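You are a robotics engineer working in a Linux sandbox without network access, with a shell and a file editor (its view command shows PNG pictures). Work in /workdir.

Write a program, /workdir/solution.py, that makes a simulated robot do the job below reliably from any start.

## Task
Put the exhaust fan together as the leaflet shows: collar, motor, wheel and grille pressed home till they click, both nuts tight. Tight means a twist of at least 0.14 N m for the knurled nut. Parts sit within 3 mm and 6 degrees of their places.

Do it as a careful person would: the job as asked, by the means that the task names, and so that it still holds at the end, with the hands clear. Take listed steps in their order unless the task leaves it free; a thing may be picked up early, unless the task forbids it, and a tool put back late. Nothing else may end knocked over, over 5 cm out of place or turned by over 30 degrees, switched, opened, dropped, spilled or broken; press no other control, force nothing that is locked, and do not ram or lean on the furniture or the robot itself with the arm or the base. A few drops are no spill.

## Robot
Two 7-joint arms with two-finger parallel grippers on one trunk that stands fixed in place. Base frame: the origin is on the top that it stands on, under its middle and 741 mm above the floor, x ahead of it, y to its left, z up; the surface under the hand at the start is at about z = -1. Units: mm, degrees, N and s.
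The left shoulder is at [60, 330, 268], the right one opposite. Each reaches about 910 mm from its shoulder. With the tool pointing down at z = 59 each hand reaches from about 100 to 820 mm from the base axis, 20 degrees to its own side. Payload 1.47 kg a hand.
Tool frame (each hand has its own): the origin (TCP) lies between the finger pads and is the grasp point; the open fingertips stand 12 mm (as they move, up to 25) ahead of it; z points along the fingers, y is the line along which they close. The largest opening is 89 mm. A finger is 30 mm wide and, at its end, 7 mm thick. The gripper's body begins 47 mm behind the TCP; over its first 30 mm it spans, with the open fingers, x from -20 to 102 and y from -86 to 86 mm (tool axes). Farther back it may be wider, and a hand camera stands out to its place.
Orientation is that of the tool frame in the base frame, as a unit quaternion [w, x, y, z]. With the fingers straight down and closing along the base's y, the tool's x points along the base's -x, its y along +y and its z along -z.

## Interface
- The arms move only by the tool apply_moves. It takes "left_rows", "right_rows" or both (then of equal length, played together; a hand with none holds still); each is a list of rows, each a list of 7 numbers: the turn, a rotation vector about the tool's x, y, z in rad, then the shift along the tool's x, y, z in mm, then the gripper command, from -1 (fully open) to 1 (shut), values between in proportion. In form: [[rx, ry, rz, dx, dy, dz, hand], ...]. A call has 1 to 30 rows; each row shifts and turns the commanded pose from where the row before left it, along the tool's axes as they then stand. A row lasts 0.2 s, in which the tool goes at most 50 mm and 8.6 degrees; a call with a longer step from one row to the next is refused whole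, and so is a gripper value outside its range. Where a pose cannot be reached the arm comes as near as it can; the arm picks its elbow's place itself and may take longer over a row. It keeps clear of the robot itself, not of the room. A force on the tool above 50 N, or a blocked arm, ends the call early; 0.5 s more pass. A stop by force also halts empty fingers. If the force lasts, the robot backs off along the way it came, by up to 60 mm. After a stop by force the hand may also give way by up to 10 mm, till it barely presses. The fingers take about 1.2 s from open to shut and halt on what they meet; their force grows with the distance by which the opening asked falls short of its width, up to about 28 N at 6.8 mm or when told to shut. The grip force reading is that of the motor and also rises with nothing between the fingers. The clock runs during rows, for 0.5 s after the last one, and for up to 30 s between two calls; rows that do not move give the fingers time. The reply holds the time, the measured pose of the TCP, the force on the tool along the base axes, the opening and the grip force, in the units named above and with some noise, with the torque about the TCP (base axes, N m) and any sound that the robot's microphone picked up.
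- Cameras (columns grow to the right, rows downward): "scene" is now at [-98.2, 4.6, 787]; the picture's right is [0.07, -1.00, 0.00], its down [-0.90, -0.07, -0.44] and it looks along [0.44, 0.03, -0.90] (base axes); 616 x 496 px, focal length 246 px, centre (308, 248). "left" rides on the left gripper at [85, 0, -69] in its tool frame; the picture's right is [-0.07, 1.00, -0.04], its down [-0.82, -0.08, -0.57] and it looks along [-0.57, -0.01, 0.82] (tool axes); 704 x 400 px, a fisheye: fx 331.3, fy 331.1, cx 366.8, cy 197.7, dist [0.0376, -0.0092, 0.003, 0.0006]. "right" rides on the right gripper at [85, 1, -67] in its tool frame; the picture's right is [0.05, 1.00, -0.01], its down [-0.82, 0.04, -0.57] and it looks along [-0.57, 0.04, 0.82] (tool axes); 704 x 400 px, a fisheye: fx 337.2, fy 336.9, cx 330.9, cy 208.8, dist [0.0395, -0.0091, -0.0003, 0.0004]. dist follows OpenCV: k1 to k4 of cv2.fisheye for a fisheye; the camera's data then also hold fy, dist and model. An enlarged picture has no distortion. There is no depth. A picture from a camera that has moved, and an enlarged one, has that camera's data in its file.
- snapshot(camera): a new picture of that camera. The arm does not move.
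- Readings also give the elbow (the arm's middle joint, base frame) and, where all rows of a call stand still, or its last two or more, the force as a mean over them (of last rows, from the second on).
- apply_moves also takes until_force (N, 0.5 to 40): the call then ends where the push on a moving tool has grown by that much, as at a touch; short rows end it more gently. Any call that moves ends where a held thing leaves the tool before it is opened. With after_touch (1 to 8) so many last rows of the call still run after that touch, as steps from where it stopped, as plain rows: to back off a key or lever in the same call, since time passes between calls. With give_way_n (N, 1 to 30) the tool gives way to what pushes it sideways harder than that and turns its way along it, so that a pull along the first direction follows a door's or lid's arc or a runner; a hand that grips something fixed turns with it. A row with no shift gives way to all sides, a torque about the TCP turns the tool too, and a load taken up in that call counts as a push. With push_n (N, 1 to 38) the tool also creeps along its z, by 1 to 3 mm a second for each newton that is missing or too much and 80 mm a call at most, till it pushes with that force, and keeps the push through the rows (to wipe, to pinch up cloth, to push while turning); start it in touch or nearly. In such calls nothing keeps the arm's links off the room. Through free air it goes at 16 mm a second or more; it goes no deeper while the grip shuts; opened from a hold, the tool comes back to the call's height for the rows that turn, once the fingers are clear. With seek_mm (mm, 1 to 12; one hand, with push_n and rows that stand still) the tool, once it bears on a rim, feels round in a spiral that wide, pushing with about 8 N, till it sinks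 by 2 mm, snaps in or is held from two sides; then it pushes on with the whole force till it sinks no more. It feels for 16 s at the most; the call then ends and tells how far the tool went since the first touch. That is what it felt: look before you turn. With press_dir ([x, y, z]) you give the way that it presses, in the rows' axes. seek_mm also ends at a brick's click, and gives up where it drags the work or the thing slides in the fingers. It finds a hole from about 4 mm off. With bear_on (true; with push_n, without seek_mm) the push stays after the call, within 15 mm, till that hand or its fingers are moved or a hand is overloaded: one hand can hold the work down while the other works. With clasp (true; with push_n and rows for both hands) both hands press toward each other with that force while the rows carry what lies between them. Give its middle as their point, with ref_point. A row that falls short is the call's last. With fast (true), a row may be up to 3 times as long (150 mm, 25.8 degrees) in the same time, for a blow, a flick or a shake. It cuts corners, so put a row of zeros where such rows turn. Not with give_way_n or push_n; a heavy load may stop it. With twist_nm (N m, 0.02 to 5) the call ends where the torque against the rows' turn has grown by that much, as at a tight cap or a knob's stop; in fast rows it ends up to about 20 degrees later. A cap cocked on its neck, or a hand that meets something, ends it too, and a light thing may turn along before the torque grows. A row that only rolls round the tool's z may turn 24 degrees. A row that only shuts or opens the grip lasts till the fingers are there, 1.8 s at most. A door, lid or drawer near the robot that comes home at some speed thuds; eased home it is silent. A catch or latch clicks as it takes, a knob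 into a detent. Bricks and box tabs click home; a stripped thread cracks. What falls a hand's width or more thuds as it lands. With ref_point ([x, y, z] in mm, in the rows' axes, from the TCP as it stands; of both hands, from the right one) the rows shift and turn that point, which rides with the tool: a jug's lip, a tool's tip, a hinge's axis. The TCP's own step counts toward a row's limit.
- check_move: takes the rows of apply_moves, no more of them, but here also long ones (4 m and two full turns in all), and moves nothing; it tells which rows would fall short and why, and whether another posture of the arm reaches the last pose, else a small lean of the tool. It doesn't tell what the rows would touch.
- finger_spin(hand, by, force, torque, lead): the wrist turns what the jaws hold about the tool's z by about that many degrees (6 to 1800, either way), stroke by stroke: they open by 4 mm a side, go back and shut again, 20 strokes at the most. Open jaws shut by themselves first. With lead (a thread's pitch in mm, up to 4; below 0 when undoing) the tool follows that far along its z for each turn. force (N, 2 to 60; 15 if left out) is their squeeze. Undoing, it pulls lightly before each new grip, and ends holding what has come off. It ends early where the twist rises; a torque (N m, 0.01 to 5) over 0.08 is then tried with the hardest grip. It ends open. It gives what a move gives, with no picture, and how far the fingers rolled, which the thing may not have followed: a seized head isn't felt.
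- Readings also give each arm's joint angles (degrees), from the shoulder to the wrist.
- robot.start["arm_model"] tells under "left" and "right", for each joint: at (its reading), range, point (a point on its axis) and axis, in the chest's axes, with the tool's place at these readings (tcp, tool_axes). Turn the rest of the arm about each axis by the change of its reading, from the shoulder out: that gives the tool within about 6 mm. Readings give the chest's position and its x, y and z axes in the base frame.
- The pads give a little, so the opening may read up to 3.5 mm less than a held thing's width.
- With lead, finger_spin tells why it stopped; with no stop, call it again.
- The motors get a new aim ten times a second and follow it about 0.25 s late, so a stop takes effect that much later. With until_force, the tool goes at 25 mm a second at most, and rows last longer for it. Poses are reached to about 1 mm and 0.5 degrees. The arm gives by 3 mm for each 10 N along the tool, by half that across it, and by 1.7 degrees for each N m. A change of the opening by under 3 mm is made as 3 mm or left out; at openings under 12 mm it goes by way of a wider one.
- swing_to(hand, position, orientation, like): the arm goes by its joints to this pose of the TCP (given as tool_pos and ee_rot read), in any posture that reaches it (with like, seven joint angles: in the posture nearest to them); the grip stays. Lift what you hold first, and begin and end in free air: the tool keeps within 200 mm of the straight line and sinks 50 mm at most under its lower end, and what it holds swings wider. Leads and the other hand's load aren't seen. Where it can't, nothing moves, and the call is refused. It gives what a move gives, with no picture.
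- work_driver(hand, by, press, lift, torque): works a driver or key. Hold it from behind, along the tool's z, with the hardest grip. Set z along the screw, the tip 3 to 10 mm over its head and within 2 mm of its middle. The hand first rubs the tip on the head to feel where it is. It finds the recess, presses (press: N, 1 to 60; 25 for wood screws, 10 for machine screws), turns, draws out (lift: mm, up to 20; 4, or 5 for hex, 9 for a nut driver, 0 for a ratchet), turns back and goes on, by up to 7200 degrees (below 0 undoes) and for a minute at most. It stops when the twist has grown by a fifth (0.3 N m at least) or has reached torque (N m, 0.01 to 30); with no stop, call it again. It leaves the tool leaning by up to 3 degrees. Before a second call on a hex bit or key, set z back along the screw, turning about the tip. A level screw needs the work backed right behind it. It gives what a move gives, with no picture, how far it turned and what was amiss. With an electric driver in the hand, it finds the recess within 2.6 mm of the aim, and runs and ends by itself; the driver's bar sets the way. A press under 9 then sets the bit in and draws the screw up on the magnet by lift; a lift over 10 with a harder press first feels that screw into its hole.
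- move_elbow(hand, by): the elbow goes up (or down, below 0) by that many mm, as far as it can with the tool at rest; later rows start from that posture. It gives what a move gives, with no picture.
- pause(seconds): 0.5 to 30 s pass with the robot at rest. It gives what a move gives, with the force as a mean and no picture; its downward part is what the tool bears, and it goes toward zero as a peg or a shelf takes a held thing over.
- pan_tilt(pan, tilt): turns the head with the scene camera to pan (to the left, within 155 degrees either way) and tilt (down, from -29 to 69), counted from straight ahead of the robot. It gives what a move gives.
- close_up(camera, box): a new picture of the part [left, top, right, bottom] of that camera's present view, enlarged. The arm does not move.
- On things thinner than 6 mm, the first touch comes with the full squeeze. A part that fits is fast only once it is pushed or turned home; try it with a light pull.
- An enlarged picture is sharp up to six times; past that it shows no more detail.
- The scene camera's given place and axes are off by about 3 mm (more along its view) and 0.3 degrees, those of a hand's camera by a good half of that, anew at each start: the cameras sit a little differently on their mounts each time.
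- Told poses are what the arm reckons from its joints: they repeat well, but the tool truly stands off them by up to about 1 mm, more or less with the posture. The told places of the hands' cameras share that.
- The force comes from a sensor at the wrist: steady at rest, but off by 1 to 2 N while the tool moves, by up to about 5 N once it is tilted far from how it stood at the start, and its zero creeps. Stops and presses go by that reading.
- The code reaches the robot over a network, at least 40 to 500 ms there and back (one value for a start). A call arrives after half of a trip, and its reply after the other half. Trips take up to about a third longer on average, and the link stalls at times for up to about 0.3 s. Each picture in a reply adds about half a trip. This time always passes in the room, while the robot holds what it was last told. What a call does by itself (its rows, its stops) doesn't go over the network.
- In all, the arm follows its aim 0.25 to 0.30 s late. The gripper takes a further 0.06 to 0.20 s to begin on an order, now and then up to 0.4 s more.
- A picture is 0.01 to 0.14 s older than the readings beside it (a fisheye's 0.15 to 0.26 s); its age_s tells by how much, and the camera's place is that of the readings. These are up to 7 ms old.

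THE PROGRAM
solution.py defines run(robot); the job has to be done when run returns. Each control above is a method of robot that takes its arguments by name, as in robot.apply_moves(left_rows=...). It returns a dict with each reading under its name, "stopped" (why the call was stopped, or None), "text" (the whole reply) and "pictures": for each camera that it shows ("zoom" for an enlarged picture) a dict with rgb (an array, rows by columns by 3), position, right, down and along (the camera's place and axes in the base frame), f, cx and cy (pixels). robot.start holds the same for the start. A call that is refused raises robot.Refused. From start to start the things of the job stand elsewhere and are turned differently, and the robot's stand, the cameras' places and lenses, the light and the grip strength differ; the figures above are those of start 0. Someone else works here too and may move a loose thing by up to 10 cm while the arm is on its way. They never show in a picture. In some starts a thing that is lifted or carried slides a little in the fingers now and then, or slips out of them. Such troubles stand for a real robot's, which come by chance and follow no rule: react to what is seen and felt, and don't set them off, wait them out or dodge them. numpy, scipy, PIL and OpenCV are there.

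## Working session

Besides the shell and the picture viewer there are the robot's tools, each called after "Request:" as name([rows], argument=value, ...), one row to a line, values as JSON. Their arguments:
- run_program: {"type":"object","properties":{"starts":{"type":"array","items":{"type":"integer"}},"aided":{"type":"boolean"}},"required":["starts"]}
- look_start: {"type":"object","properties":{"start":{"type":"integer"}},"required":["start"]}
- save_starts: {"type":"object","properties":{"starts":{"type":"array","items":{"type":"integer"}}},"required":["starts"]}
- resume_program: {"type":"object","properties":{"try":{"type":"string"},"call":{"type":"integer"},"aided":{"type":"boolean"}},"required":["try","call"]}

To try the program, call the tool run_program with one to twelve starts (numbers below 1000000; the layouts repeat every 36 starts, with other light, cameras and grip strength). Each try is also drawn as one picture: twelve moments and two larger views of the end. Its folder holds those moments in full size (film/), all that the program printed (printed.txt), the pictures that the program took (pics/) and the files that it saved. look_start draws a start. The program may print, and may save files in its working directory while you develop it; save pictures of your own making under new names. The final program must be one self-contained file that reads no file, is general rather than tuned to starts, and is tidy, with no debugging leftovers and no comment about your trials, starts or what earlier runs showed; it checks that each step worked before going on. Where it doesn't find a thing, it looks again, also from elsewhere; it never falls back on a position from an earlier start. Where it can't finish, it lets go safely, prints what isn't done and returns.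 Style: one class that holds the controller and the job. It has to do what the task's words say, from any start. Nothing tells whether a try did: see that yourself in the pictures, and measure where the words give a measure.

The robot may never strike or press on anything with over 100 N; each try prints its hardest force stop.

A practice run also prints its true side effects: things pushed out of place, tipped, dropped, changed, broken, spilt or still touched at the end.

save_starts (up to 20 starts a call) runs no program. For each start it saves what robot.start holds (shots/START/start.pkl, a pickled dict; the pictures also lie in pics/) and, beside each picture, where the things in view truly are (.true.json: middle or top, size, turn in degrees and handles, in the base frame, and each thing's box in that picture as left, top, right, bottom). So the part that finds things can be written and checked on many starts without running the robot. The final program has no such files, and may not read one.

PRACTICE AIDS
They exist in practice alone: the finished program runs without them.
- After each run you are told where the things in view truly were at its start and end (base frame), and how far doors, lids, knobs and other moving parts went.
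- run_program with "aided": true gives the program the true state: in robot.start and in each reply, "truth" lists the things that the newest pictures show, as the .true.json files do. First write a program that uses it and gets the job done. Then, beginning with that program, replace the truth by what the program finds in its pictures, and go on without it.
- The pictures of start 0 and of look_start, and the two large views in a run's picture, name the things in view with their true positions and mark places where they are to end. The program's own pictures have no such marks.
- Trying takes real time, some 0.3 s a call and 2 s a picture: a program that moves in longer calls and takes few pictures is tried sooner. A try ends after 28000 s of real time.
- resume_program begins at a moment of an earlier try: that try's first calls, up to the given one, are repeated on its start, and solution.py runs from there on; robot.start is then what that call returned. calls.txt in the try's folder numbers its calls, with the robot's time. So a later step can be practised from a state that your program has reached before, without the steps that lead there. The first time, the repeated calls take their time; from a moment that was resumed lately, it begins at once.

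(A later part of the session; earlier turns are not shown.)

```bash
cd /workdir && wc -l src/* && ls runs | tail -15
```

```text
   219 src/a_geometry.py
   163 src/b_parts.py
   385 src/c_vision.py
   252 src/d_arm.py
  1036 src/e_job.py
     4 src/f_run.py
  2059 total
038_start82
038_start83
038_start84
038_start85
038_start87
039_start50
039_start82
039_start88
039_start89
039_start90
039_start91
039_start92
039_start93
039_start94
039_start95
```

```bash
cd /workdir && cat src/e_job.py src/f_run.py
```

```text
# ---------------------------------------------------------------- the controller and the job

HANDS = ('left', 'right')
THINGS = ('housing', 'grille', 'plate', 'leaflet', 'wheel', 'collar', 'block', 'flap', 'motor', 'nut 1', 'nut 2')
COVERS = ('plate', 'grille')
ATTEMPTS = 10
PROBES = sorted(itertools.product((0, 1.3, -1.3, 2.6, -2.6), repeat=2), key=norm)[:13]
NUT_GRIP = shift(z=4 + fingertip(23)) @ turn('x', 180)
NUT_OPENING = 37
NUT_PITCH = 1.0
NUT_TORQUE = 0.22


def other(hand):
    return HANDS[1 - HANDS.index(hand)]


def cheapest(options):
    return min((option for option in options if np.isfinite(option.cost)), key=lambda option: option.cost, default=None)


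def holding(width, hold):
    return width > max(hold.width - 5, 1.2)


def merit(match):
    return match.merit


def spread_out(spots, costs, gap):
    """The spots from the cheapest on, leaving out those within the gap of an earlier one."""
    while np.isfinite(costs).any():
        spot = spots[np.argmin(costs)]
        costs = np.where(norm(spots - spot) < gap, np.inf, costs)
        yield spot


class FanAssembly:
    """Finds the parts and fits them in the leaflet's order. A step that goes wrong raises RuntimeError."""

    def __init__(self, robot):
        self.robot = robot
        self.state = robot.start
        chest = shift(*self.state['chest position'])
        chest[:3, :3] = np.transpose(self.state['chest axes'])
        self.arms = {hand: make_arm(self.state['arm_model'][hand], chest) for hand in HANDS}
        self.homes = {hand: solve(arm, [shift(*arm.shoulder[:2], 560) @ turn('z', 20 * np.sign(arm.shoulder[1]))
                                        @ shift(340) @ turn('x', 180)])[0][0] for hand, arm in self.arms.items()}
        self.lenses = dict(self.state['pictures'])
        self.mounts = {hand: inverse(self.tool(hand)) @ camera_pose(self.lenses[hand]) for hand in HANDS}
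        self.trims = {}
        self.trails = {hand: [] for hand in HANDS}
        self.openings = {hand: FULL_OPENING for hand in HANDS}
        self.table = -5.0
        self.mat = np.zeros((0, 2), np.float32)
        self.pan = None
        self.poses = {}
        self.measured = set()
        self.last_seen = {}
        self.fitted = {}
        self.misses = []
        self.load = None
        self.heard = ''

    def note(self, *what):
        pass

    def dump(self, tag):
        pass

    # ------------------------------------------------------------ readings and moves

    def tool(self, hand):
        pose = shift(*self.state[hand + '_tool_pos'])
        pose[:3, :3] = Rotation.from_quat(self.state[hand + '_ee_rot'], scalar_first=True).as_matrix()
        return pose

    def angles(self, hand):
        return np.array(self.state[hand + '_joint angles'])

    def width(self, hand):
        return self.state[hand + '_gripper_width']

    def call(self, control, **arguments):
        try:
            reply = getattr(self.robot, control)(**arguments)
        except self.robot.Refused as refusal:
            raise RuntimeError(f'{control} was refused: {refusal}') from refusal
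        if 'left_tool_pos' in reply:
            self.state = reply
        self.heard += ''.join(line for line in reply['text'].splitlines() if line.startswith('heard'))
        if self.load:
            name = self.load.name
            self.poses[name] = self.tool(self.load.hand) @ inverse(self.load.tool)
            if not holding(self.width(self.load.hand), self.load) or 'left the tool' in (reply.get('stopped') or ''):
                self.load = None
                self.lose(name, 'slipped out of the fingers')
        return reply

    def forget(self, name):
        self.last_seen[name] = self.poses.pop(name)
        self.measured.discard(name)

    def lose(self, name, how):
        self.forget(name)
        raise RuntimeError(f'the {name} {how}')

    def play(self, hand, steps, **options):
        """Sends steps of the tool as rows; tells why they were stopped, if they were."""
        jaws = 1 - 2 * float(np.clip(self.openings[hand], 0, FULL_OPENING)) / FULL_OPENING
        rows = [[*np.radians(step[3:]).tolist(), *step[:3].tolist(), jaws] for step in steps]
        for first in range(0, len(rows), 30):
            stopped = self.call('apply_moves', **{hand + '_rows': rows[first:first + 30]}, **options)['stopped']
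            if stopped:
                return stopped
        return None

    def move(self, hand, *poses, stride=20.0, **options):
        """Takes the tool along straight lines through the poses; tells how far short of the last it ended."""
        track = [self.tool(hand)]
        for pose in poses:
            start = track[-1]
            far, turned = apart(start, pose)
            count = int(max(far / stride, turned / 6)) + 1
            track += [between(start, pose, (i + 1) / count) for i in range(count)]
        self.play(hand, [to_step(inverse(a) @ b) for a, b in zip(track, track[1:] + track[-1:])], **options)
        return apart(self.tool(hand), poses[-1])[0]

    def push_down(self, hand, force):
        """Pushes straight down, giving way sideways."""
        self.play(hand, np.zeros((6, 6)), push_n=force, press_dir=(-self.tool(hand)[2, :3]).tolist(), give_way_n=2)

    def grip(self, hand, opening):
        self.openings[hand] = opening
        self.play(hand, np.zeros((1, 6)))
        return self.width(hand)

    def swing(self, hand, angles, pose=None, splits=2):
        """Takes the arm to a posture; where that is refused, in shorter legs and at last by rows."""
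        pose = forward(self.arms[hand], angles[None])[0][0] if pose is None else pose
        try:
            stopped = self.call('swing_to', hand=hand, position=pose[:3, 3].tolist(), like=angles.tolist(),
                                orientation=Rotation.from_matrix(pose[:3, :3]).as_quat(scalar_first=True).tolist())['stopped']
        except RuntimeError as trouble:
            if not trouble.__cause__:
                raise
            stopped = not splits and self.move(hand, pose) > 5
            for stop, end in (((self.angles(hand) + angles) / 2, None), (angles, pose)) if splits else ():
                self.swing(hand, stop, end, splits - 1)
        if stopped:
            raise RuntimeError(f'the {hand} arm was stopped on its way')
        self.trails[hand].append(angles)
        self.arms[hand].turned = angles[0] + angles[2]

    # ------------------------------------------------------------ room to move

    def limbs(self, hand, posture, berth=0):
        return [limb(a[0], b[0], radius + berth) for a, b, radius in skeleton(self.arms[hand], posture[None])]

    def stands(self):
        return MAST + [(ARM_BASE, shift(*arm.shoulder[:2])) for arm in self.arms.values()]

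    def shape(self, name):
        return assembly(tuple(self.fitted.items())) if name == 'housing' else shape_of(name)

    def things(self, *left_out):
        return [(self.shape(name).hull, pose) for name, pose in self.poses.items() if name not in left_out]

    def obstacles(self, *left_out):
        found = self.things(*left_out)
        if 'leaflet' in self.poses:
            found.append((LEAFLET_STAND, self.poses['leaflet'] @ turn('x', -60)))
        return found

    def mat_frame(self):
        """The mat's middle, with x along its length, and its half length and half width."""
        middle, size, angle = cv2.minAreaRect(self.mat)
        return shift(*middle) @ turn('z', angle + 90 * (size[1] > size[0])), max(size) / 2, min(size) / 2

    def inside_mat(self, points):
        """How far the points lie inside the mat's edges."""
        frame, *half = self.mat_frame()
        return (half - np.abs(apply(inverse(frame), points)[..., :2])).min(-1)

    def beyond_mat(self):
        """The room past the mat's ends, where other things may stand."""
        frame, half, _ = self.mat_frame()
        edge = max(half, MAT_LENGTH - half) + 70
        return [([box((edge * s, 2000 * s), 2000, (-100, 480))], frame) for s in SIDES]

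    def gauge(self, hand, idle, opening, left_out=None, load=None):
        """A function that gives, for postures, the least gap that arm, hand and load leave to all else."""
        arm = self.arms[hand]
        around = self.obstacles(left_out) + self.limbs(other(hand), idle, berth=15) + [
            (finger_solids(FULL_OPENING) + palm_solids(FULL_OPENING), forward(self.arms[other(hand)], idle[None])[0][0])]
        table, beyond = [([box(3000, 3000, (-500, 0))], shift(z=self.table))], self.beyond_mat()
        points, radii = hand_balls(round(opening))
        if load is not None:
            points, radii = np.r_[points, load], np.r_[radii, np.full(len(load), 0.1)]

        def gaps(postures):
            balls, links = carried(forward(arm, postures)[0], points), skeleton(arm, postures)
            shoulder, girth = arm_balls(links[:2])
            return np.minimum.reduce([clearance(around + self.stands() + beyond, balls, radii),
                                      clearance(table, balls[:, radii > 0], radii[radii > 0]),
                                      clearance(beyond, *arm_balls(links[9:])),
                                      clearance(around + MAST + table, *arm_balls(links)),
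                                      (norm(balls[:, ::9, None] - shoulder[:, None]) - girth - 15).min((1, 2))])
        return gaps

    def rate(self, hand, tools, opening, back, left_out=None):
        """A cost for bringing the tool to each pose from back(pose); infinite where it cannot be done."""
        arm, gaps = self.arms[hand], self.gauge(hand, self.homes[other(hand)], opening, left_out)
        tools = np.array(tools).reshape(-1, 4, 4)
        good = (lean(-tools[:, :3, 2].T) < STEEPEST) & (norm(drawn_back(tools, 247)[:, :3, 3] - arm.shoulder) < 730)
        postures, worst, least = elbow_up(arm, tools), np.zeros(len(tools)), np.full(len(tools), np.inf)
        for share in (0, 1, 0.25, 0.55):
            if good.any():
                postures[good], good[good] = solve(arm, (tools + share * (back(tools) - tools))[good], postures[good])
            if good.any():
                worst, least[good] = np.maximum(worst, strain(arm, postures)), np.minimum(least[good], gaps(postures[good]))
                good &= least > 1.4
        doubt = sum(np.exp(-(norm(tools[:, :3, 3] - missed[:3, 3]) / 70) ** 2)
                    * (1.5 + 3 * np.exp(-((tools[:, :3, :3] - missed[:3, :3]) ** 2).sum((1, 2))))
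                    for by, missed in self.misses if by == hand)
        costs = worst + doubt + 3 * np.maximum(0, 1 - least / 30) ** 2 + (lean(-tools[:, :3, 2].T) / 45) ** 2
        return np.where(good & (doubt < 7), costs, np.inf)

    def ways_out(self, hand, posture, detours):
        """Postures over which the arm may leave this one: with the tool raised, drawn toward home or tucked in."""
        arm, home = self.arms[hand], self.homes[hand]
        tool = forward(arm, posture[None])[0][0]
        aside = [np.zeros(2)] + [(40 if angle % 60 else 130) * turn('z', angle)[:2, 0] for angle in range(0, 360, 30)]
        aside += [spot[:2] - tool[:2, 3] for spot in detours]
        lifted, reached = solve(arm, [shift(*xy, z) @ tool for z in (50, 140) for xy in aside], posture)
        but_turns = np.array([0, 1, 0, 1, 1, 1, 0])
        pulls = (home - posture) * but_turns, (home - posture) * [1, 1, 1, 1, 1, 1, 0], (TUCKED - posture) * but_turns
        return [*lifted[reached], *(posture + share * pull for share in (0.25, 0.5, 1) for pull in pulls)]

    def safe_ground(self, postures):
        """How far the load keeps from the mat's edges, from the housing's opening and from a great height."""
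        middle = apply(inverse(self.load.tool), [shape_of(self.load.name).middle])
        spots = carried(forward(self.arms[self.load.hand], postures)[0], middle)[:, 0]
        off = np.abs(apply(inverse(self.poses['housing']), spots)[:, :2]).max(1) - (50 if 'plate' in self.fitted else 95)
        return np.c_[self.inside_mat(spots) / 3, off, self.table + 300 - spots[:, 2]]

    def route(self, hand, goal):
        """The postures of a short way to the goal that keeps clear of everything, and a load over safe ground if it can."""
        start, load, corners = self.angles(hand), {}, []
        if self.load and self.load.hand == hand:
            load = {'left_out': self.load.name, 'load': apply(inverse(self.load.tool), shape_of(self.load.name).skin)}
            if 'housing' in self.poses:
                corners = [apply(self.poses['housing'], (160 * a, 160 * b, 0)) for a in SIDES for b in SIDES]
        gaps = self.gauge(hand, self.angles(other(hand)), self.width(hand), **load)
        ends, trail = np.array([start, goal]), [start, *self.trails[hand][:-6:-1]]
        at_ends = gaps(ends)
        at_ends = np.minimum(at_ends, 0.6 * at_ends) - 2

        def free(a, b):
            path = np.linspace(a, b, int(length(a, b) / 20) + 2)
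            if detours and (self.safe_ground(path) < np.minimum(self.safe_ground(ends).min(0) - 10, 30)).any():
                return False
            wanted = np.minimum(berth, (at_ends + berth / 300 * length(path[:, None], ends)).min(1))
            return all((gaps(path[some]) > wanted[some]).all() for some in (slice(0, None, 5), slice(None)))

        def joined(heads, tails):
            ways = [(np.array(head + tail[::-1]), len(head)) for head in heads for tail in tails]
            ways.sort(key=lambda entry: length(entry[0][:-1], entry[0][1:]).sum())
            return next((list(way) for way, seam in ways[:400] if free(way[seam - 1], way[seam])), None)

        def sidestep():
            heads, tails = ([[end]] + [[end, step] for step in self.ways_out(hand, end, detours) if free(end, step)] for end in ends)
            heads += itertools.takewhile(lambda way: free(*way[-2:]), (trail[:count] for count in range(2, len(trail) + 1)))
            return joined(heads, tails)

        for berth, detours in [(25, corners)] * bool(corners) + [(30, []), (14, []), (5, [])]:
            if way := joined([[start]], [[goal]]) or sidestep() or berth < 20 and wander(start, goal, self.homes[hand], free):
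                return [stop for a, b in zip(way, way[1:]) for stop in np.linspace(
                    a, b, int(max(abs((b - a)[[0, 2]].sum()) / 70, np.abs(b - a).max() / 120)) + 2)[1:]]
        raise RuntimeError(f'there is no free way for the {hand} arm')

    def park(self, *hands):
        for hand in hands:
            if np.abs(self.angles(hand) - self.homes[hand]).max() > 12 and not (self.load and self.load.hand == hand):
                for stop in self.route(hand, self.homes[hand]):
                    self.swing(hand, stop)

    def travel(self, hand, pose, then, opening=None):
        """Takes the tool to the pose, in a posture from which it can go on to the pose then, and sets its opening."""
        opening = self.openings[hand] if opening is None else opening
        self.park(other(hand))
        self.misses.append((hand, then))
        goal, reached = solve(self.arms[hand], [pose], solve(self.arms[hand], [then])[0])
< truncated lines 296-758 >
...istance + 16) * wall[:3, 0]) @ best.tool, until_force=20)
        self.move(best.hand, *(shift(*12 * wall[:3, 0] + up * UP) @ self.tool(best.hand) for up in (0, 80)))
        self.forget('housing')
        self.survey('housing')
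        self.visit_housing()

    def nudge(self, name):
        """Drags the part with the shut fingertips toward where it has more room."""
        middle, part = apply(self.poses[name], shape_of(name).middle), shape_of(name)
        top = np.array([*middle[:2], apply(self.poses[name], part.skin)[:, 2].max()])
        goals = top + 35 * likenesses(SHAPES['nut'], 30)[:, :3, 0]
        room = clearance(self.obstacles(name) + self.stands(), goals[:, None], enough=150.0)
        goal = goals[np.argmax(np.minimum(room, self.inside_mat(goals)) - 0.3 * norm(goals - self.poses['housing'][:3, 3]))]
        best = self.best_hand([shift(*top) @ turn('z', yaw) @ turn('y', 180 + pitch) @ shift(z=-fingertip(0))
                               for yaw in range(0, 360, 30) for pitch in (0, -25, 25, -50, 50)], 0, name)
        self.travel(best.hand, raised(best.tool), then=best.tool, opening=0)
        self.move(best.hand, raised(best.tool, 10), raised(best.tool, -25), stride=3, until_force=3)
        down = raised(self.tool(best.hand), -2)
        self.move(best.hand, down, shift(*goal - top) @ down, until_force=15)
        self.move(best.hand, raised(self.tool(best.hand), 90), stride=12)

    def make_room(self, name, choose):
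        """Moves a loose part, the housing or else the part itself, so that choose() finds a way to go on with it."""
        housing, places = self.poses['housing'], np.array([self.poses[name], self.seating(name).pose])[:, :3, 3]
        for thing in [thing for thing in SEATS if thing in self.poses and thing not in (name, 'flap')]:
            if norm(places - self.poses[thing][:3, 3]).min() < 220 and self.would_help(thing, shift(z=-1000), choose):
                for way in self.ways_to_take(thing, self.poses[thing])[:1]:
                    self.pick(way)
                    return self.set_aside()
        within, guided = inverse(housing) @ self.poses[name], self.seating(name).guided
        outside = np.abs(apply(within, shape_of(name).middle)[:2]).max() > 95
        for distance, side in itertools.product((45, 90), range(0, 360, 90)) if guided or outside else ():
            wall = housing @ turn('z', side)
            shoved = shift(*-distance * wall[:3, 0]) @ housing
            if ((side or 'collar' not in self.fitted) and self.inside_mat(shoved[:3, 3]) > 140
                    and self.comes_free('housing', housing, shoved, *[name] * guided)
                    and self.would_help('housing', housing, functools.partial(self.pusher, wall))
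                    and self.would_help('housing', shoved, choose)):
                self.shove_housing(wall, distance)
                if guided:
                    self.poses[name] = self.poses['housing'] @ within
                return None
        del self.misses[:1]
        if name in self.last_seen and not guided:
            self.nudge(name)
        return self.lose(name, 'lay where no hand could get at it')

    def fetch(self, name):
        """Gets the part into a hand that can fit it."""
        for _ in range(5):
            way = self.plan(name)
            if not way:
                self.make_room(name, lambda: self.plan(name))
                continue
            self.note('PLAN', name, way.hand, way.width, way.kind, round(way.cost, 1), way.targets is not None)
            self.pick(way)
            if way.targets is None:
                return
            if not self.put_down(way.targets):
                self.set_aside()
            if name not in self.poses:
                break
        raise RuntimeError(f'the {name} is not in hand')

    def insert(self, name):
        """Lowers the held part into its guide and lets go of it; where it meets the rim, it tries a little aside."""
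        hand, place = self.load.hand, SEATS[name]
        self.load.tries += 1
        chosen = self.best_seat(self.load)
        if not np.isfinite(chosen.cost):
            raise RuntimeError(f'the {name} cannot be fitted as it is held')

        def over(height, x=0.0, y=0.0):
            return self.poses['housing'] @ shift(x, y, height) @ chosen.pose @ self.load.tool

        def left():
            return self.tool(hand)[2, 3] - over(0)[2, 3]

        out = 4 * (name == 'collar')
        self.travel(hand, over(place.clear, out), then=over(chosen.height))
        self.measure_load()
        if name in COVERS:
            found = fit(self.shape('housing'), self.poses['housing'], [self.look('scene', 'housing', margin=5)],
                        flat(5, 1), self.things('housing'))
            self.note('search', 'housing', found)
            if found.seen > 0.2 and found.score < 0.3:
                self.lose('housing', 'is no longer where it was')
        else:
            self.measure_housing(hand)
        if self.move(hand, over(place.clear, out), over(place.entry + 14, out), until_force=6) > 4:
            self.misses.append((hand, over(0)))
            raise RuntimeError(f'the {name} did not get down to its place')
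        for aside in PROBES:
            self.measure_load()
            self.move(hand, over(place.entry + 9, *aside), stride=8)
            self.move(hand, *(over(place.entry + gap, *aside) for gap in (5, 3, 1.5, 0, -1.5, -3)),
                      over(chosen.height - 3, *aside), stride=3.5, until_force=3.5)
            before = np.inf
            while min(chosen.height + 2, place.entry - 6) < left() < before - 1.5:
                before = left()
                self.push_down(hand, 8)
            self.note('left', to_step(inverse(self.poses['housing'] @ chosen.pose) @ self.poses[name]))
            if left() < max(place.entry - 6, 0.5 * (place.entry + place.loose)):
                self.let_go(self.load.width + 7)
                return self.inspect(name, hand)
            self.move(hand, raised(self.tool(hand), 10), stride=8)
        raise RuntimeError(f'the {name} did not go into its guide')

    def inspect(self, name, hand=None):
        """Looks how the part sits in the housing."""
        if name in COVERS:
            hand = self.visit_housing()
        else:
            hand = hand or self.visit((*self.poses[name][:2, 3], 80))
            self.measure_housing(hand)
        seating = self.seating(name)
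        self.measure(name, self.look(hand, name, margin=35),
                     (raised(seating.pose, seating.height / 2), (0.4, 0.4, 2 + seating.height / 3, 0.5, 0.5, 0.5)),
                     (self.poses[name], (4, 4, 4, 4, 4, 3)))

    def seating(self, name, pose=None):
        """How the part stands to the nearest of its places: how high above it, and whether it is in its guide."""
        within = inverse(self.poses['housing']) @ (self.poses[name] if pose is None else pose)
        nearest = min(self.open_places(name), key=lambda place: sum(apart(place, within)))
        off = inverse(nearest) @ within
        turned = apart(nearest, within)[1] if shape_of(name).repeat else lean(off[:3, 2])
        highest = max(SEATS[name].entry - 1.5, SEATS[name].loose + 5)
        return SimpleNamespace(place=tuple(nearest[:3, 3]), pose=self.poses['housing'] @ nearest, height=max(off[2, 3], 0),
                               near=norm(off[:2, 3]) < 20 and turned < 20,
                               guided=bool(norm(off[:2, 3]) < 4 and turned < 7 and -4 < off[2, 3] < highest))

    def best_hand(self, tools, opening, left_out=None):
        """The hand and the one of the tool poses that it reaches most easily from above, upright if it can."""
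        tools, options = np.array(tools), []
        for hand in HANDS:
            costs = (self.rate(hand, tools, opening, raised, left_out) + lean(-tools[:, :3, 2].T) / 10
                     + [np.dot(apart(self.tool(hand), tool), (0.003, 0.005)) for tool in tools])
            options.append(SimpleNamespace(hand=hand, tool=tools[np.argmin(costs)], cost=costs.min()))
        if not cheapest(options):
            raise RuntimeError('no hand reaches the place')
        return cheapest(options)

    def hand_for(self, name, tools, opening, left_out=None):
        """The best hand and tool for work on a part in its guide; the tools are given in the housing's frame."""
        def choose():
            return self.best_hand(self.poses['housing'] @ np.array(tools), opening, left_out)

        with contextlib.suppress(RuntimeError):
            return choose()
        self.make_room(name, choose)
        return choose()

    def press(self, name):
        """Presses the part home with the shut fingertips; tells how high above its place they felt it."""
        place, seating = SEATS[name], self.seating(name)
        top = raised(shift(*np.add(seating.place, place.top)), seating.height + 6)
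        tips = [turn('y', 180 + pitch) @ turn('x', roll) @ shift(12 * np.sign(pitch), -3 * np.sign(roll), -fingertip(0))
                for pitch in (0, -12, 12, -25, 25, -40, 40) for roll in (0, -12, 12)]
        best = self.hand_for(name, [top @ turn('z', yaw) @ tip for yaw in range(0, 360, 30) for tip in tips], 0)
        hand, home = best.hand, inverse(self.poses['housing']) @ raised(best.tool, -seating.height - 6)

        def over(height):
            return raised(self.poses['housing'] @ home, height)

        self.travel(hand, raised(best.tool), then=over(0), opening=0)
        if name != 'grille':
            self.measure_housing(hand)
        if (self.move(hand, over(seating.height + 40), over(seating.height + 10), until_force=6) > 3
                or self.move(hand, over(-4), stride=2.5, until_force=5) > seating.height + 11):
            self.misses.append((hand, best.tool))
            raise RuntimeError(f'the fingers did not get to the {name}')
        for force in (8, 13, 18, 24, 30, 34, 38):
            self.push_down(hand, force)
            if 'snap' in self.heard or not place.clicks:
                break
        felt = self.tool(hand)[2, 3] - over(0)[2, 3]
        self.move(hand, over(felt + 80), stride=12)
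        self.poses[name] = raised(self.seating(name).pose, felt)
        self.inspect(name, hand)
        return felt

    def tighten(self, name):
        """Screws down the nut that sits on its stud."""
        seating = self.seating(name)
        height = min(seating.height, SEATS[name].loose)
        best = self.hand_for(name, raised(shift(*seating.place), height) @ likenesses(shape_of(name), 30) @ NUT_GRIP,
                             NUT_OPENING, name)
        hand, home = best.hand, inverse(self.poses['housing']) @ raised(best.tool, -height)
        self.travel(hand, raised(best.tool), then=best.tool, opening=NUT_OPENING)
        self.measure_housing(hand)
        home, stopped = self.poses['housing'] @ home, None
        if self.move(hand, raised(home, 45), raised(home, height), until_force=6) > 3:
            self.misses.append((hand, home))
            raise RuntimeError(f'the fingers did not get to the {name}')
        for _ in range(8):
            if stopped := self.call('finger_spin', hand=hand, by=720, lead=NUT_PITCH, torque=NUT_TORQUE)['stopped']:
                break
            height = max(height - 2 * NUT_PITCH, 0)
            self.move(hand, shift(*raised(home, height)[:3, 3] - self.tool(hand)[:3, 3]) @ self.tool(hand), until_force=6)
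        self.grip(hand, NUT_OPENING)
        self.move(hand, raised(self.tool(hand), 80), stride=12)
        self.inspect(name, hand)
        if 'torque asked for' not in (stopped or ''):
            raise RuntimeError(f'the {name} did not come tight')

    def fasten(self, name):
        """Brings the part from its guide to its place, and checks that it is there."""
        if not self.seating(name).guided:
            raise RuntimeError(f'the {name} is not in its guide')
        if name.startswith('nut'):
            self.tighten(name)
        height = self.seating(name).height
        if SEATS[name].clicks or height > 1.5:
            height = self.press(name)
        self.note('REL', name, round(height, 1), to_step(inverse(self.seating(name).pose) @ self.poses[name]))
        if not self.seating(name).guided or height > 2.5:
            raise RuntimeError(f'the {name} is not down in its place')
        if SEATS[name].clicks and 'snap' not in self.heard:
            raise RuntimeError(f'the {name} has not clicked')
        self.fitted[name] = self.seating(name).place
        del self.poses[name]

    def back_off(self):
        for hand in HANDS:
            if self.tool(hand)[2, 3] < 200:
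                self.move(hand, raised(self.tool(hand), 70), until_force=15)

    def withdraw(self):
        """Puts down whatever is still held and takes both hands away."""
        with contextlib.suppress(RuntimeError):
            self.back_off()
            if self.load:
                self.set_aside()
        with contextlib.suppress(RuntimeError):
            if self.load:
                tool = self.tool(self.load.hand)
                self.move(self.load.hand, raised(tool, self.table - tool[2, 3]), until_force=3)
                self.let_go(self.load.opening)
        for hand in HANDS:
            with contextlib.suppress(RuntimeError):
                self.park(hand)

    # ------------------------------------------------------------ the job

    def install(self, name):
        self.heard, self.misses = '', []
        for attempt in range(ATTEMPTS):
            try:
                if attempt:
                    self.back_off()
                if self.load and (self.load.tries != 1 or name in COVERS or 'housing' not in self.measured):
                    self.set_aside()
                    self.measured.discard('housing')
                self.dump(f'{name}_{attempt}')
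                self.survey('housing', name)
                if not self.load:
                    if 'housing' not in self.measured:
                        self.visit_housing()
                    if self.seating(name).near:
                        self.inspect(name)
                    if not self.seating(name).guided:
                        self.fetch(name)
                if self.load:
                    self.insert(name)
                return self.fasten(name)
            except RuntimeError as trouble:
                print(f'Trying again, as {trouble}.')
                self.note('TROUBLE', trouble)
        raise RuntimeError(f'the {name} could not be fitted')

    def run(self):
        try:
            self.get_ready()
            for name in SEATS:
                self.install(name)
            print('The fan is assembled.')
        except RuntimeError as trouble:
            print(f'Stopped, as {trouble}. Not done: {", ".join(name for name in SEATS if name not in self.fitted)}.')
        self.withdraw()


def run(robot):
    FanAssembly(robot).run()
```

```bash
cd /workdir && sed -n 294,530p src/e_job.py
```

```text
        self.misses.append((hand, then))
        goal, reached = solve(self.arms[hand], [pose], solve(self.arms[hand], [then])[0])
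        if not reached[0]:
            raise RuntimeError(f'the {hand} arm does not reach')
        if opening < self.openings[hand] and self.gauge(hand, self.homes[other(hand)], opening)(self.angles(hand)[None]) > 35:
            self.grip(hand, opening)
        stops = self.route(hand, goal[0])
        for stop in stops[:-1]:
            self.swing(hand, stop)
        self.swing(hand, goal[0], pose)
        if opening != self.openings[hand]:
            self.grip(hand, opening)
        self.misses.pop()

    # ------------------------------------------------------------ looking

    def zoom(self, camera, low, high):
        size = self.lenses[camera]['rgb'].shape[1::-1]
        low = np.clip(low, 0, np.subtract(size, 40))
        picture = self.call('close_up', camera=camera,
                            box=[int(v) for v in (*low, *np.clip(high, low + 40, size))])['pictures']['zoom']
        bodies = self.stands()
        for hand in HANDS:
            palm = palm_solids(self.width(hand))
            bodies += self.limbs(hand, self.angles(hand))[:8 if hand == camera else None]
            bodies.append((finger_solids(self.width(hand)) + (palm[:2] + palm[4:] if hand == camera else palm),
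                           self.tool(hand)))
        return make_view(picture, self.trims.get(camera, np.eye(4)), bodies)

    def pixels(self, camera, points):
        eye = self.tool(camera) @ self.mounts[camera] if camera in HANDS else camera_pose(self.lenses[camera])
        return lens_pixels(self.lenses[camera], apply(inverse(eye), points))

    def look(self, camera, *names, margin=20):
        """An enlarged view of the things, taken once the arm has settled."""
        self.call('pause', seconds=0.5)
        pixels = self.pixels(camera, np.concatenate([apply(self.poses[n], self.shape(n).skin) for n in names]))
        if camera in HANDS:
            middle = np.array([self.lenses[camera]['cx'], self.lenses[camera]['cy']])
            pixels = np.clip(pixels, middle - [235, 200], middle + [235, 130])
        return self.zoom(camera, pixels.min(0) - margin, pixels.max(0) + margin)

    def wide_view(self, hand):
        self.call('pause', seconds=0.5)
        middle = self.lenses[hand]['cx']
        return self.zoom(hand, (middle - 200, 0), (middle + 200, 380))

    def scene_views(self, pan):
        """Enlarged views of all of the mat that the head sees in that direction."""
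        if pan != self.pan:
            self.call('pan_tilt', pan=pan, tilt=62)
            self.call('pause', seconds=0.5)
            self.pan, self.lenses['scene'] = pan, self.call('snapshot', camera='scene')['pictures']['scene']
        shown = mat_points(make_view(self.lenses['scene'], np.eye(4), []))
        if not len(shown):
            return []
        self.mat = cv2.convexHull(np.r_[self.mat, shown])[:, 0]
        pixels = self.pixels('scene', np.concatenate([np.c_[shown, np.full(len(shown), z)] for z in (0, 100)]))
        low, tile = pixels.min(0), np.ptp(pixels, axis=0) / (3, 2)
        return [self.zoom('scene', low + tile * at - 3, low + tile * at + tile + 3) for at in np.ndindex(3, 2)]

    def visit(self, point, distance=130):
        """Brings a hand's camera over the point, and tells which hand that is."""
        best = self.best_hand([shift(*point) @ turn('z', yaw) @ turn('y', 180 + tilt) @ shift(0.4 * distance - 50, 0, -distance)
                               for yaw in range(0, 360, 30) for tilt in (0, -25, 25, -50, 50)], FULL_OPENING)
        self.travel(best.hand, best.tool, then=best.tool)
        return best.hand

    def outlooks(self):
        """Groups of views of the mat, each from one place; the later ones are taken only if they are asked for."""
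        behind = 'housing' in self.poses and self.poses['housing'][0, 3] < -50
        if not behind:
            yield self.scene_views(0)
        if not len(self.mat) or self.mat[:, 0].min() < -250:
            yield self.scene_views(155)
        if behind:
            yield self.scene_views(0)
        for hand in HANDS:
            yield [self.wide_view(hand)]

    def gap(self, name, pose):
        """How far a thing at that pose would be from the table and all else; negative where there is no room for it."""
        part = shape_of(name)
        taken = [apply(at, shape_of(known).middle) for known, at in self.poses.items() if known not in ('housing', 'block')]
        taken += [apply(self.poses['housing'], place + shape_of(known).middle)
                  for known, place in self.fitted.items() if 'housing' in self.poses and shape_of(known) is part]
        skin, stands = apply(pose, part.skin)[None], self.stands() + self.obstacles(*THINGS)
        if any(norm(apply(pose, part.middle) - middle) < 18 for middle in taken) or clearance(stands, skin)[0] < -12:
            return -np.inf
        return min(clearance(self.things('leaflet'), skin)[0], skin[..., 2].min() - self.table)

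    def guesses(self, name, views):
        """Poses at which the views may show the thing lying on the mat."""
        part = self.shape(name)
        if name == 'flap' and 'block' in self.poses:
            yield raised(self.poses['block'], 8)
        corners = cv2.boxPoints(cv2.minAreaRect(self.mat))
        plan = make_plan(views, self.table, corners.min(0) - 150, corners.max(0) + 150)
        for known, pose in self.poses.items():
            blank_out(plan, apply(pose, self.shape(known).skin))
        for rest in part.rests if name in self.last_seen else [part.rests[name in ('collar', 'leaflet', 'flap')]]:
            poses = (pose for pose in likely_poses(part, rest, plan) if self.inside_mat(apply(pose, part.middle)) > -20
                     and self.gap(name, pose) > -9 and colour_share(part, pose, views) > 0.45)
            if name == 'leaflet':
                yield from (pose for pose in poses if unit(plan.eye - pose[:3, 3]) @ pose[:3, 2] > 0.3)
            yield from itertools.islice(poses, 4)

    def search(self, name, outlooks):
        """Looks for a thing on the mat, from one place after another till it is sure; gives its best match."""
        part, others, best = self.shape(name), self.things(), SimpleNamespace(merit=0.0)
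        spread = (16, 5, 3, 1, SURE, 2) if name == 'leaflet' else flat(4, 4)
        for views in filter(None, outlooks if len(self.mat) else ()):
            for pose in self.guesses(name, views):
                found = fit(part, pose, views, spread, others, shift(*apply(pose, part.middle)) @ turn('z', heading(pose[:3, 0])))
                if name in LOOKALIKES:
                    found = fit(part, self.right_way_round(name, found.pose, views), views, flat(2, 2), others)
                self.note('search', name, found)
                best = max(best, changed(found, merit=found.score * min(1, 0.5 + found.seen)), key=merit)
                if best.merit > 0.66:
                    return best
        return best

    def leftovers(self, views):
        return [unexplained(view, [(self.shape(name), pose) for name, pose in self.poses.items()]) for view in views]

    def tumbled_guesses(self, name, views, spot, reach):
        """Poses of any turn, around the spot, at which the views may show the part; each with a frame that faces the eye."""
        part, found, given = shape_of(name), [], np.zeros((0, 3, 3))
        grid = self.mat_spots(part.radius / 9)
        for view in views:
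            for height in (45,) if view.pose[2, 3] > 600 else (15, 60, 105):
                found += tumbled_poses(name, view, grid[norm(grid - spot) < reach] + height * UP)
        for _, pose, frame in sorted(found, key=lambda entry: -entry[0])[:5000]:
            marks = apply(pose, part.middle + part.radius * np.array([(0, 0, 0), (0, 0, 1), (part.repeat == 360, 0, 0)]))
            if (norm(marks - given).max(1) > 0.3 * part.radius + 10).all():
                given = np.r_[given, [marks]]
                if self.gap(name, pose) > -24 and colour_share(part, pose, views) > 0.45:
                    yield pose, frame

    def match_closely(self, name, views, spot):
        """The best match for a part that may lie anyhow around the spot, in a hand's views from two sides."""
        part, others, best = shape_of(name), self.things(), SimpleNamespace(merit=0.0)
        views = self.leftovers(views)
        seated = [(raised(self.seating(name, self.last_seen[name]).pose, 2), None)] if name in self.last_seen else []
        for pose, frame in itertools.chain(seated, itertools.islice(self.tumbled_guesses(name, views, spot, 230), 120)):
            found = fit(part, pose, views, (3, 3, 12, 7, 7, 5), others, frame)
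            if found.score > 0.3:
                found = max(found, fit(part, found.pose, views, (2, 2, 4, 6, 6, 4), others), key=lambda entry: entry.score)
            if -5 < self.gap(name, found.pose) < 9:
                self.note('search', name, found)
                found.merit = found.score * min(1, 0.5 + found.seen, 0.25 + colour_share(part, found.pose, views, others))
                best = max(best, found, key=merit)
            if best.merit > 0.72:
                break
        return best

    def search_closely(self, name, spots):
        """Looks for a part around one spot after another; gives its best match."""
        visited, best = [], SimpleNamespace(merit=0.0)
        while spots and best.merit < max(0.66 - 0.02 * len(visited), 0.5):
            spot = np.array([*spots.pop(0)[:2], self.table + 40])
            if all(norm(spot - before) > 90 for before in visited):
                visited.append(spot)
                with contextlib.suppress(RuntimeError):
                    views = [self.wide_view(self.visit(spot + (0, 55 * s, 0), 300)) for s in SIDES]
                    best = max(best, self.match_closely(name, views, spot), key=merit)
                if best.merit > 0.42:
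                    spots.insert(0, apply(best.pose, shape_of(name).middle))
        return best

    def mat_spots(self, spacing):
        ticks = np.arange(-900.0, 900.0, spacing)
        spots = np.stack(np.meshgrid(ticks, ticks, [self.table]), -1).reshape(-1, 3)
        return spots[self.inside_mat(spots) > 0]

    def rounds(self, view, start):
        """Spots all over the mat: first those that are hidden in the view and near the start."""
        spots = self.mat_spots(30) + 10 * UP
        spots = spots[clearance(self.obstacles() + self.stands(), spots[:, None]) > 5]
        costs = norm(spots - start) + 500 * in_sight(spots, view.pose[:3, 3], self.things() + view.robot)
        return spread_out(spots, costs + 3 * np.maximum(0, 100 - self.inside_mat(spots)), 190)

    def find(self, name, outlooks, needed):
        """Finds a thing: from afar and, if it is a part that is needed now and that leaves doubt, from close by."""
        best, middle, lost = self.search(name, outlooks), shape_of(name).middle, name in self.last_seen
        spots = [apply(self.last_seen[name], middle)] if lost else []
        if best.merit > 0.4:
            spots.append(apply(best.pose, middle))
        refuted = len(spots) == 2 and norm(spots[0] - spots[1]) < 20
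        if needed and name in SEATS and (refuted or best.merit < (0.66 if lost else 0.5)):
            views, start = next(self.outlooks()), spots[0] if lost else self.poses['housing'][:3, 3]
            glimpses = itertools.islice(self.tumbled_guesses(name, self.leftovers(views), start, 1200), 8 * lost)
            best = self.search_closely(name, [*spots, *(frame[:3, 3] for _, frame in glimpses), *self.rounds(views[0], start)])
        if best.merit > (0.62 if name == 'leaflet' else 0.45):
            self.poses[name] = best.pose
        elif needed:
            raise RuntimeError(f'the {name} was not found')

    def right_way_round(self, name, pose, views):
        """The pose, turned so that the housing's outlet, the collar's tab or a nut's plain band is where it shows."""
        if name.startswith('nut') and ribbing(pose, 2.3, views) > ribbing(pose, 14.7, views):
            return pose @ shift(z=17) @ turn('x', 180)
        twins = [pose @ twin for twin in LOOKALIKES.get(name, ())]
        return max([pose, *twins], key=lambda twin: 10 * (twin is pose)
                   + (len(twins) and evidence(self.shape(name), twin, views, self.things(name))))

    def survey(self, *needed):
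        """Checks that the things still lie where they were, and finds those whose place is not known."""
        self.park(*HANDS)
        names = [name for name in THINGS if name not in self.fitted and not (self.load and self.load.name == name)]
        first, *outlooks = itertools.tee(self.outlooks(), len(names) + 1)
        views = next(first)
        for name in [name for name in names if name in self.poses]:
            found = fit(self.shape(name), self.poses[name], views, flat(5, 2), self.things(name))
            if found.seen > 0.5 and found.score < 0.42:
                self.note('search', name, found)
                self.forget(name)
            elif found.seen > 0.5 and name not in self.measured:
                self.poses[name] = found.pose
        for name, outlook in zip(sorted(names, key=lambda name: name in needed and name in SEATS), outlooks):
            if name not in self.poses:
                self.find(name, outlook, name in needed)

    def measure(self, name, view, *guesses):
        """Learns the exact place of a thing from a hand's view."""
        found = best_fit(self.shape(name), guesses, [view], self.things(name))
        self.note('measure', name, found, view)
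        if found.seen > 0.1 and found.score < 0.45:
            self.lose(name, 'is no longer where it was')
        if found.score >= 0.45:
            self.poses[name] = found.pose
            self.measured.add(name)

    def measure_housing(self, hand):
        """Learns the housing's exact place, and with it the table's height."""
        view, pose = self.look(hand, 'housing'), self.poses['housing']
        if 'housing' not in self.measured:
```

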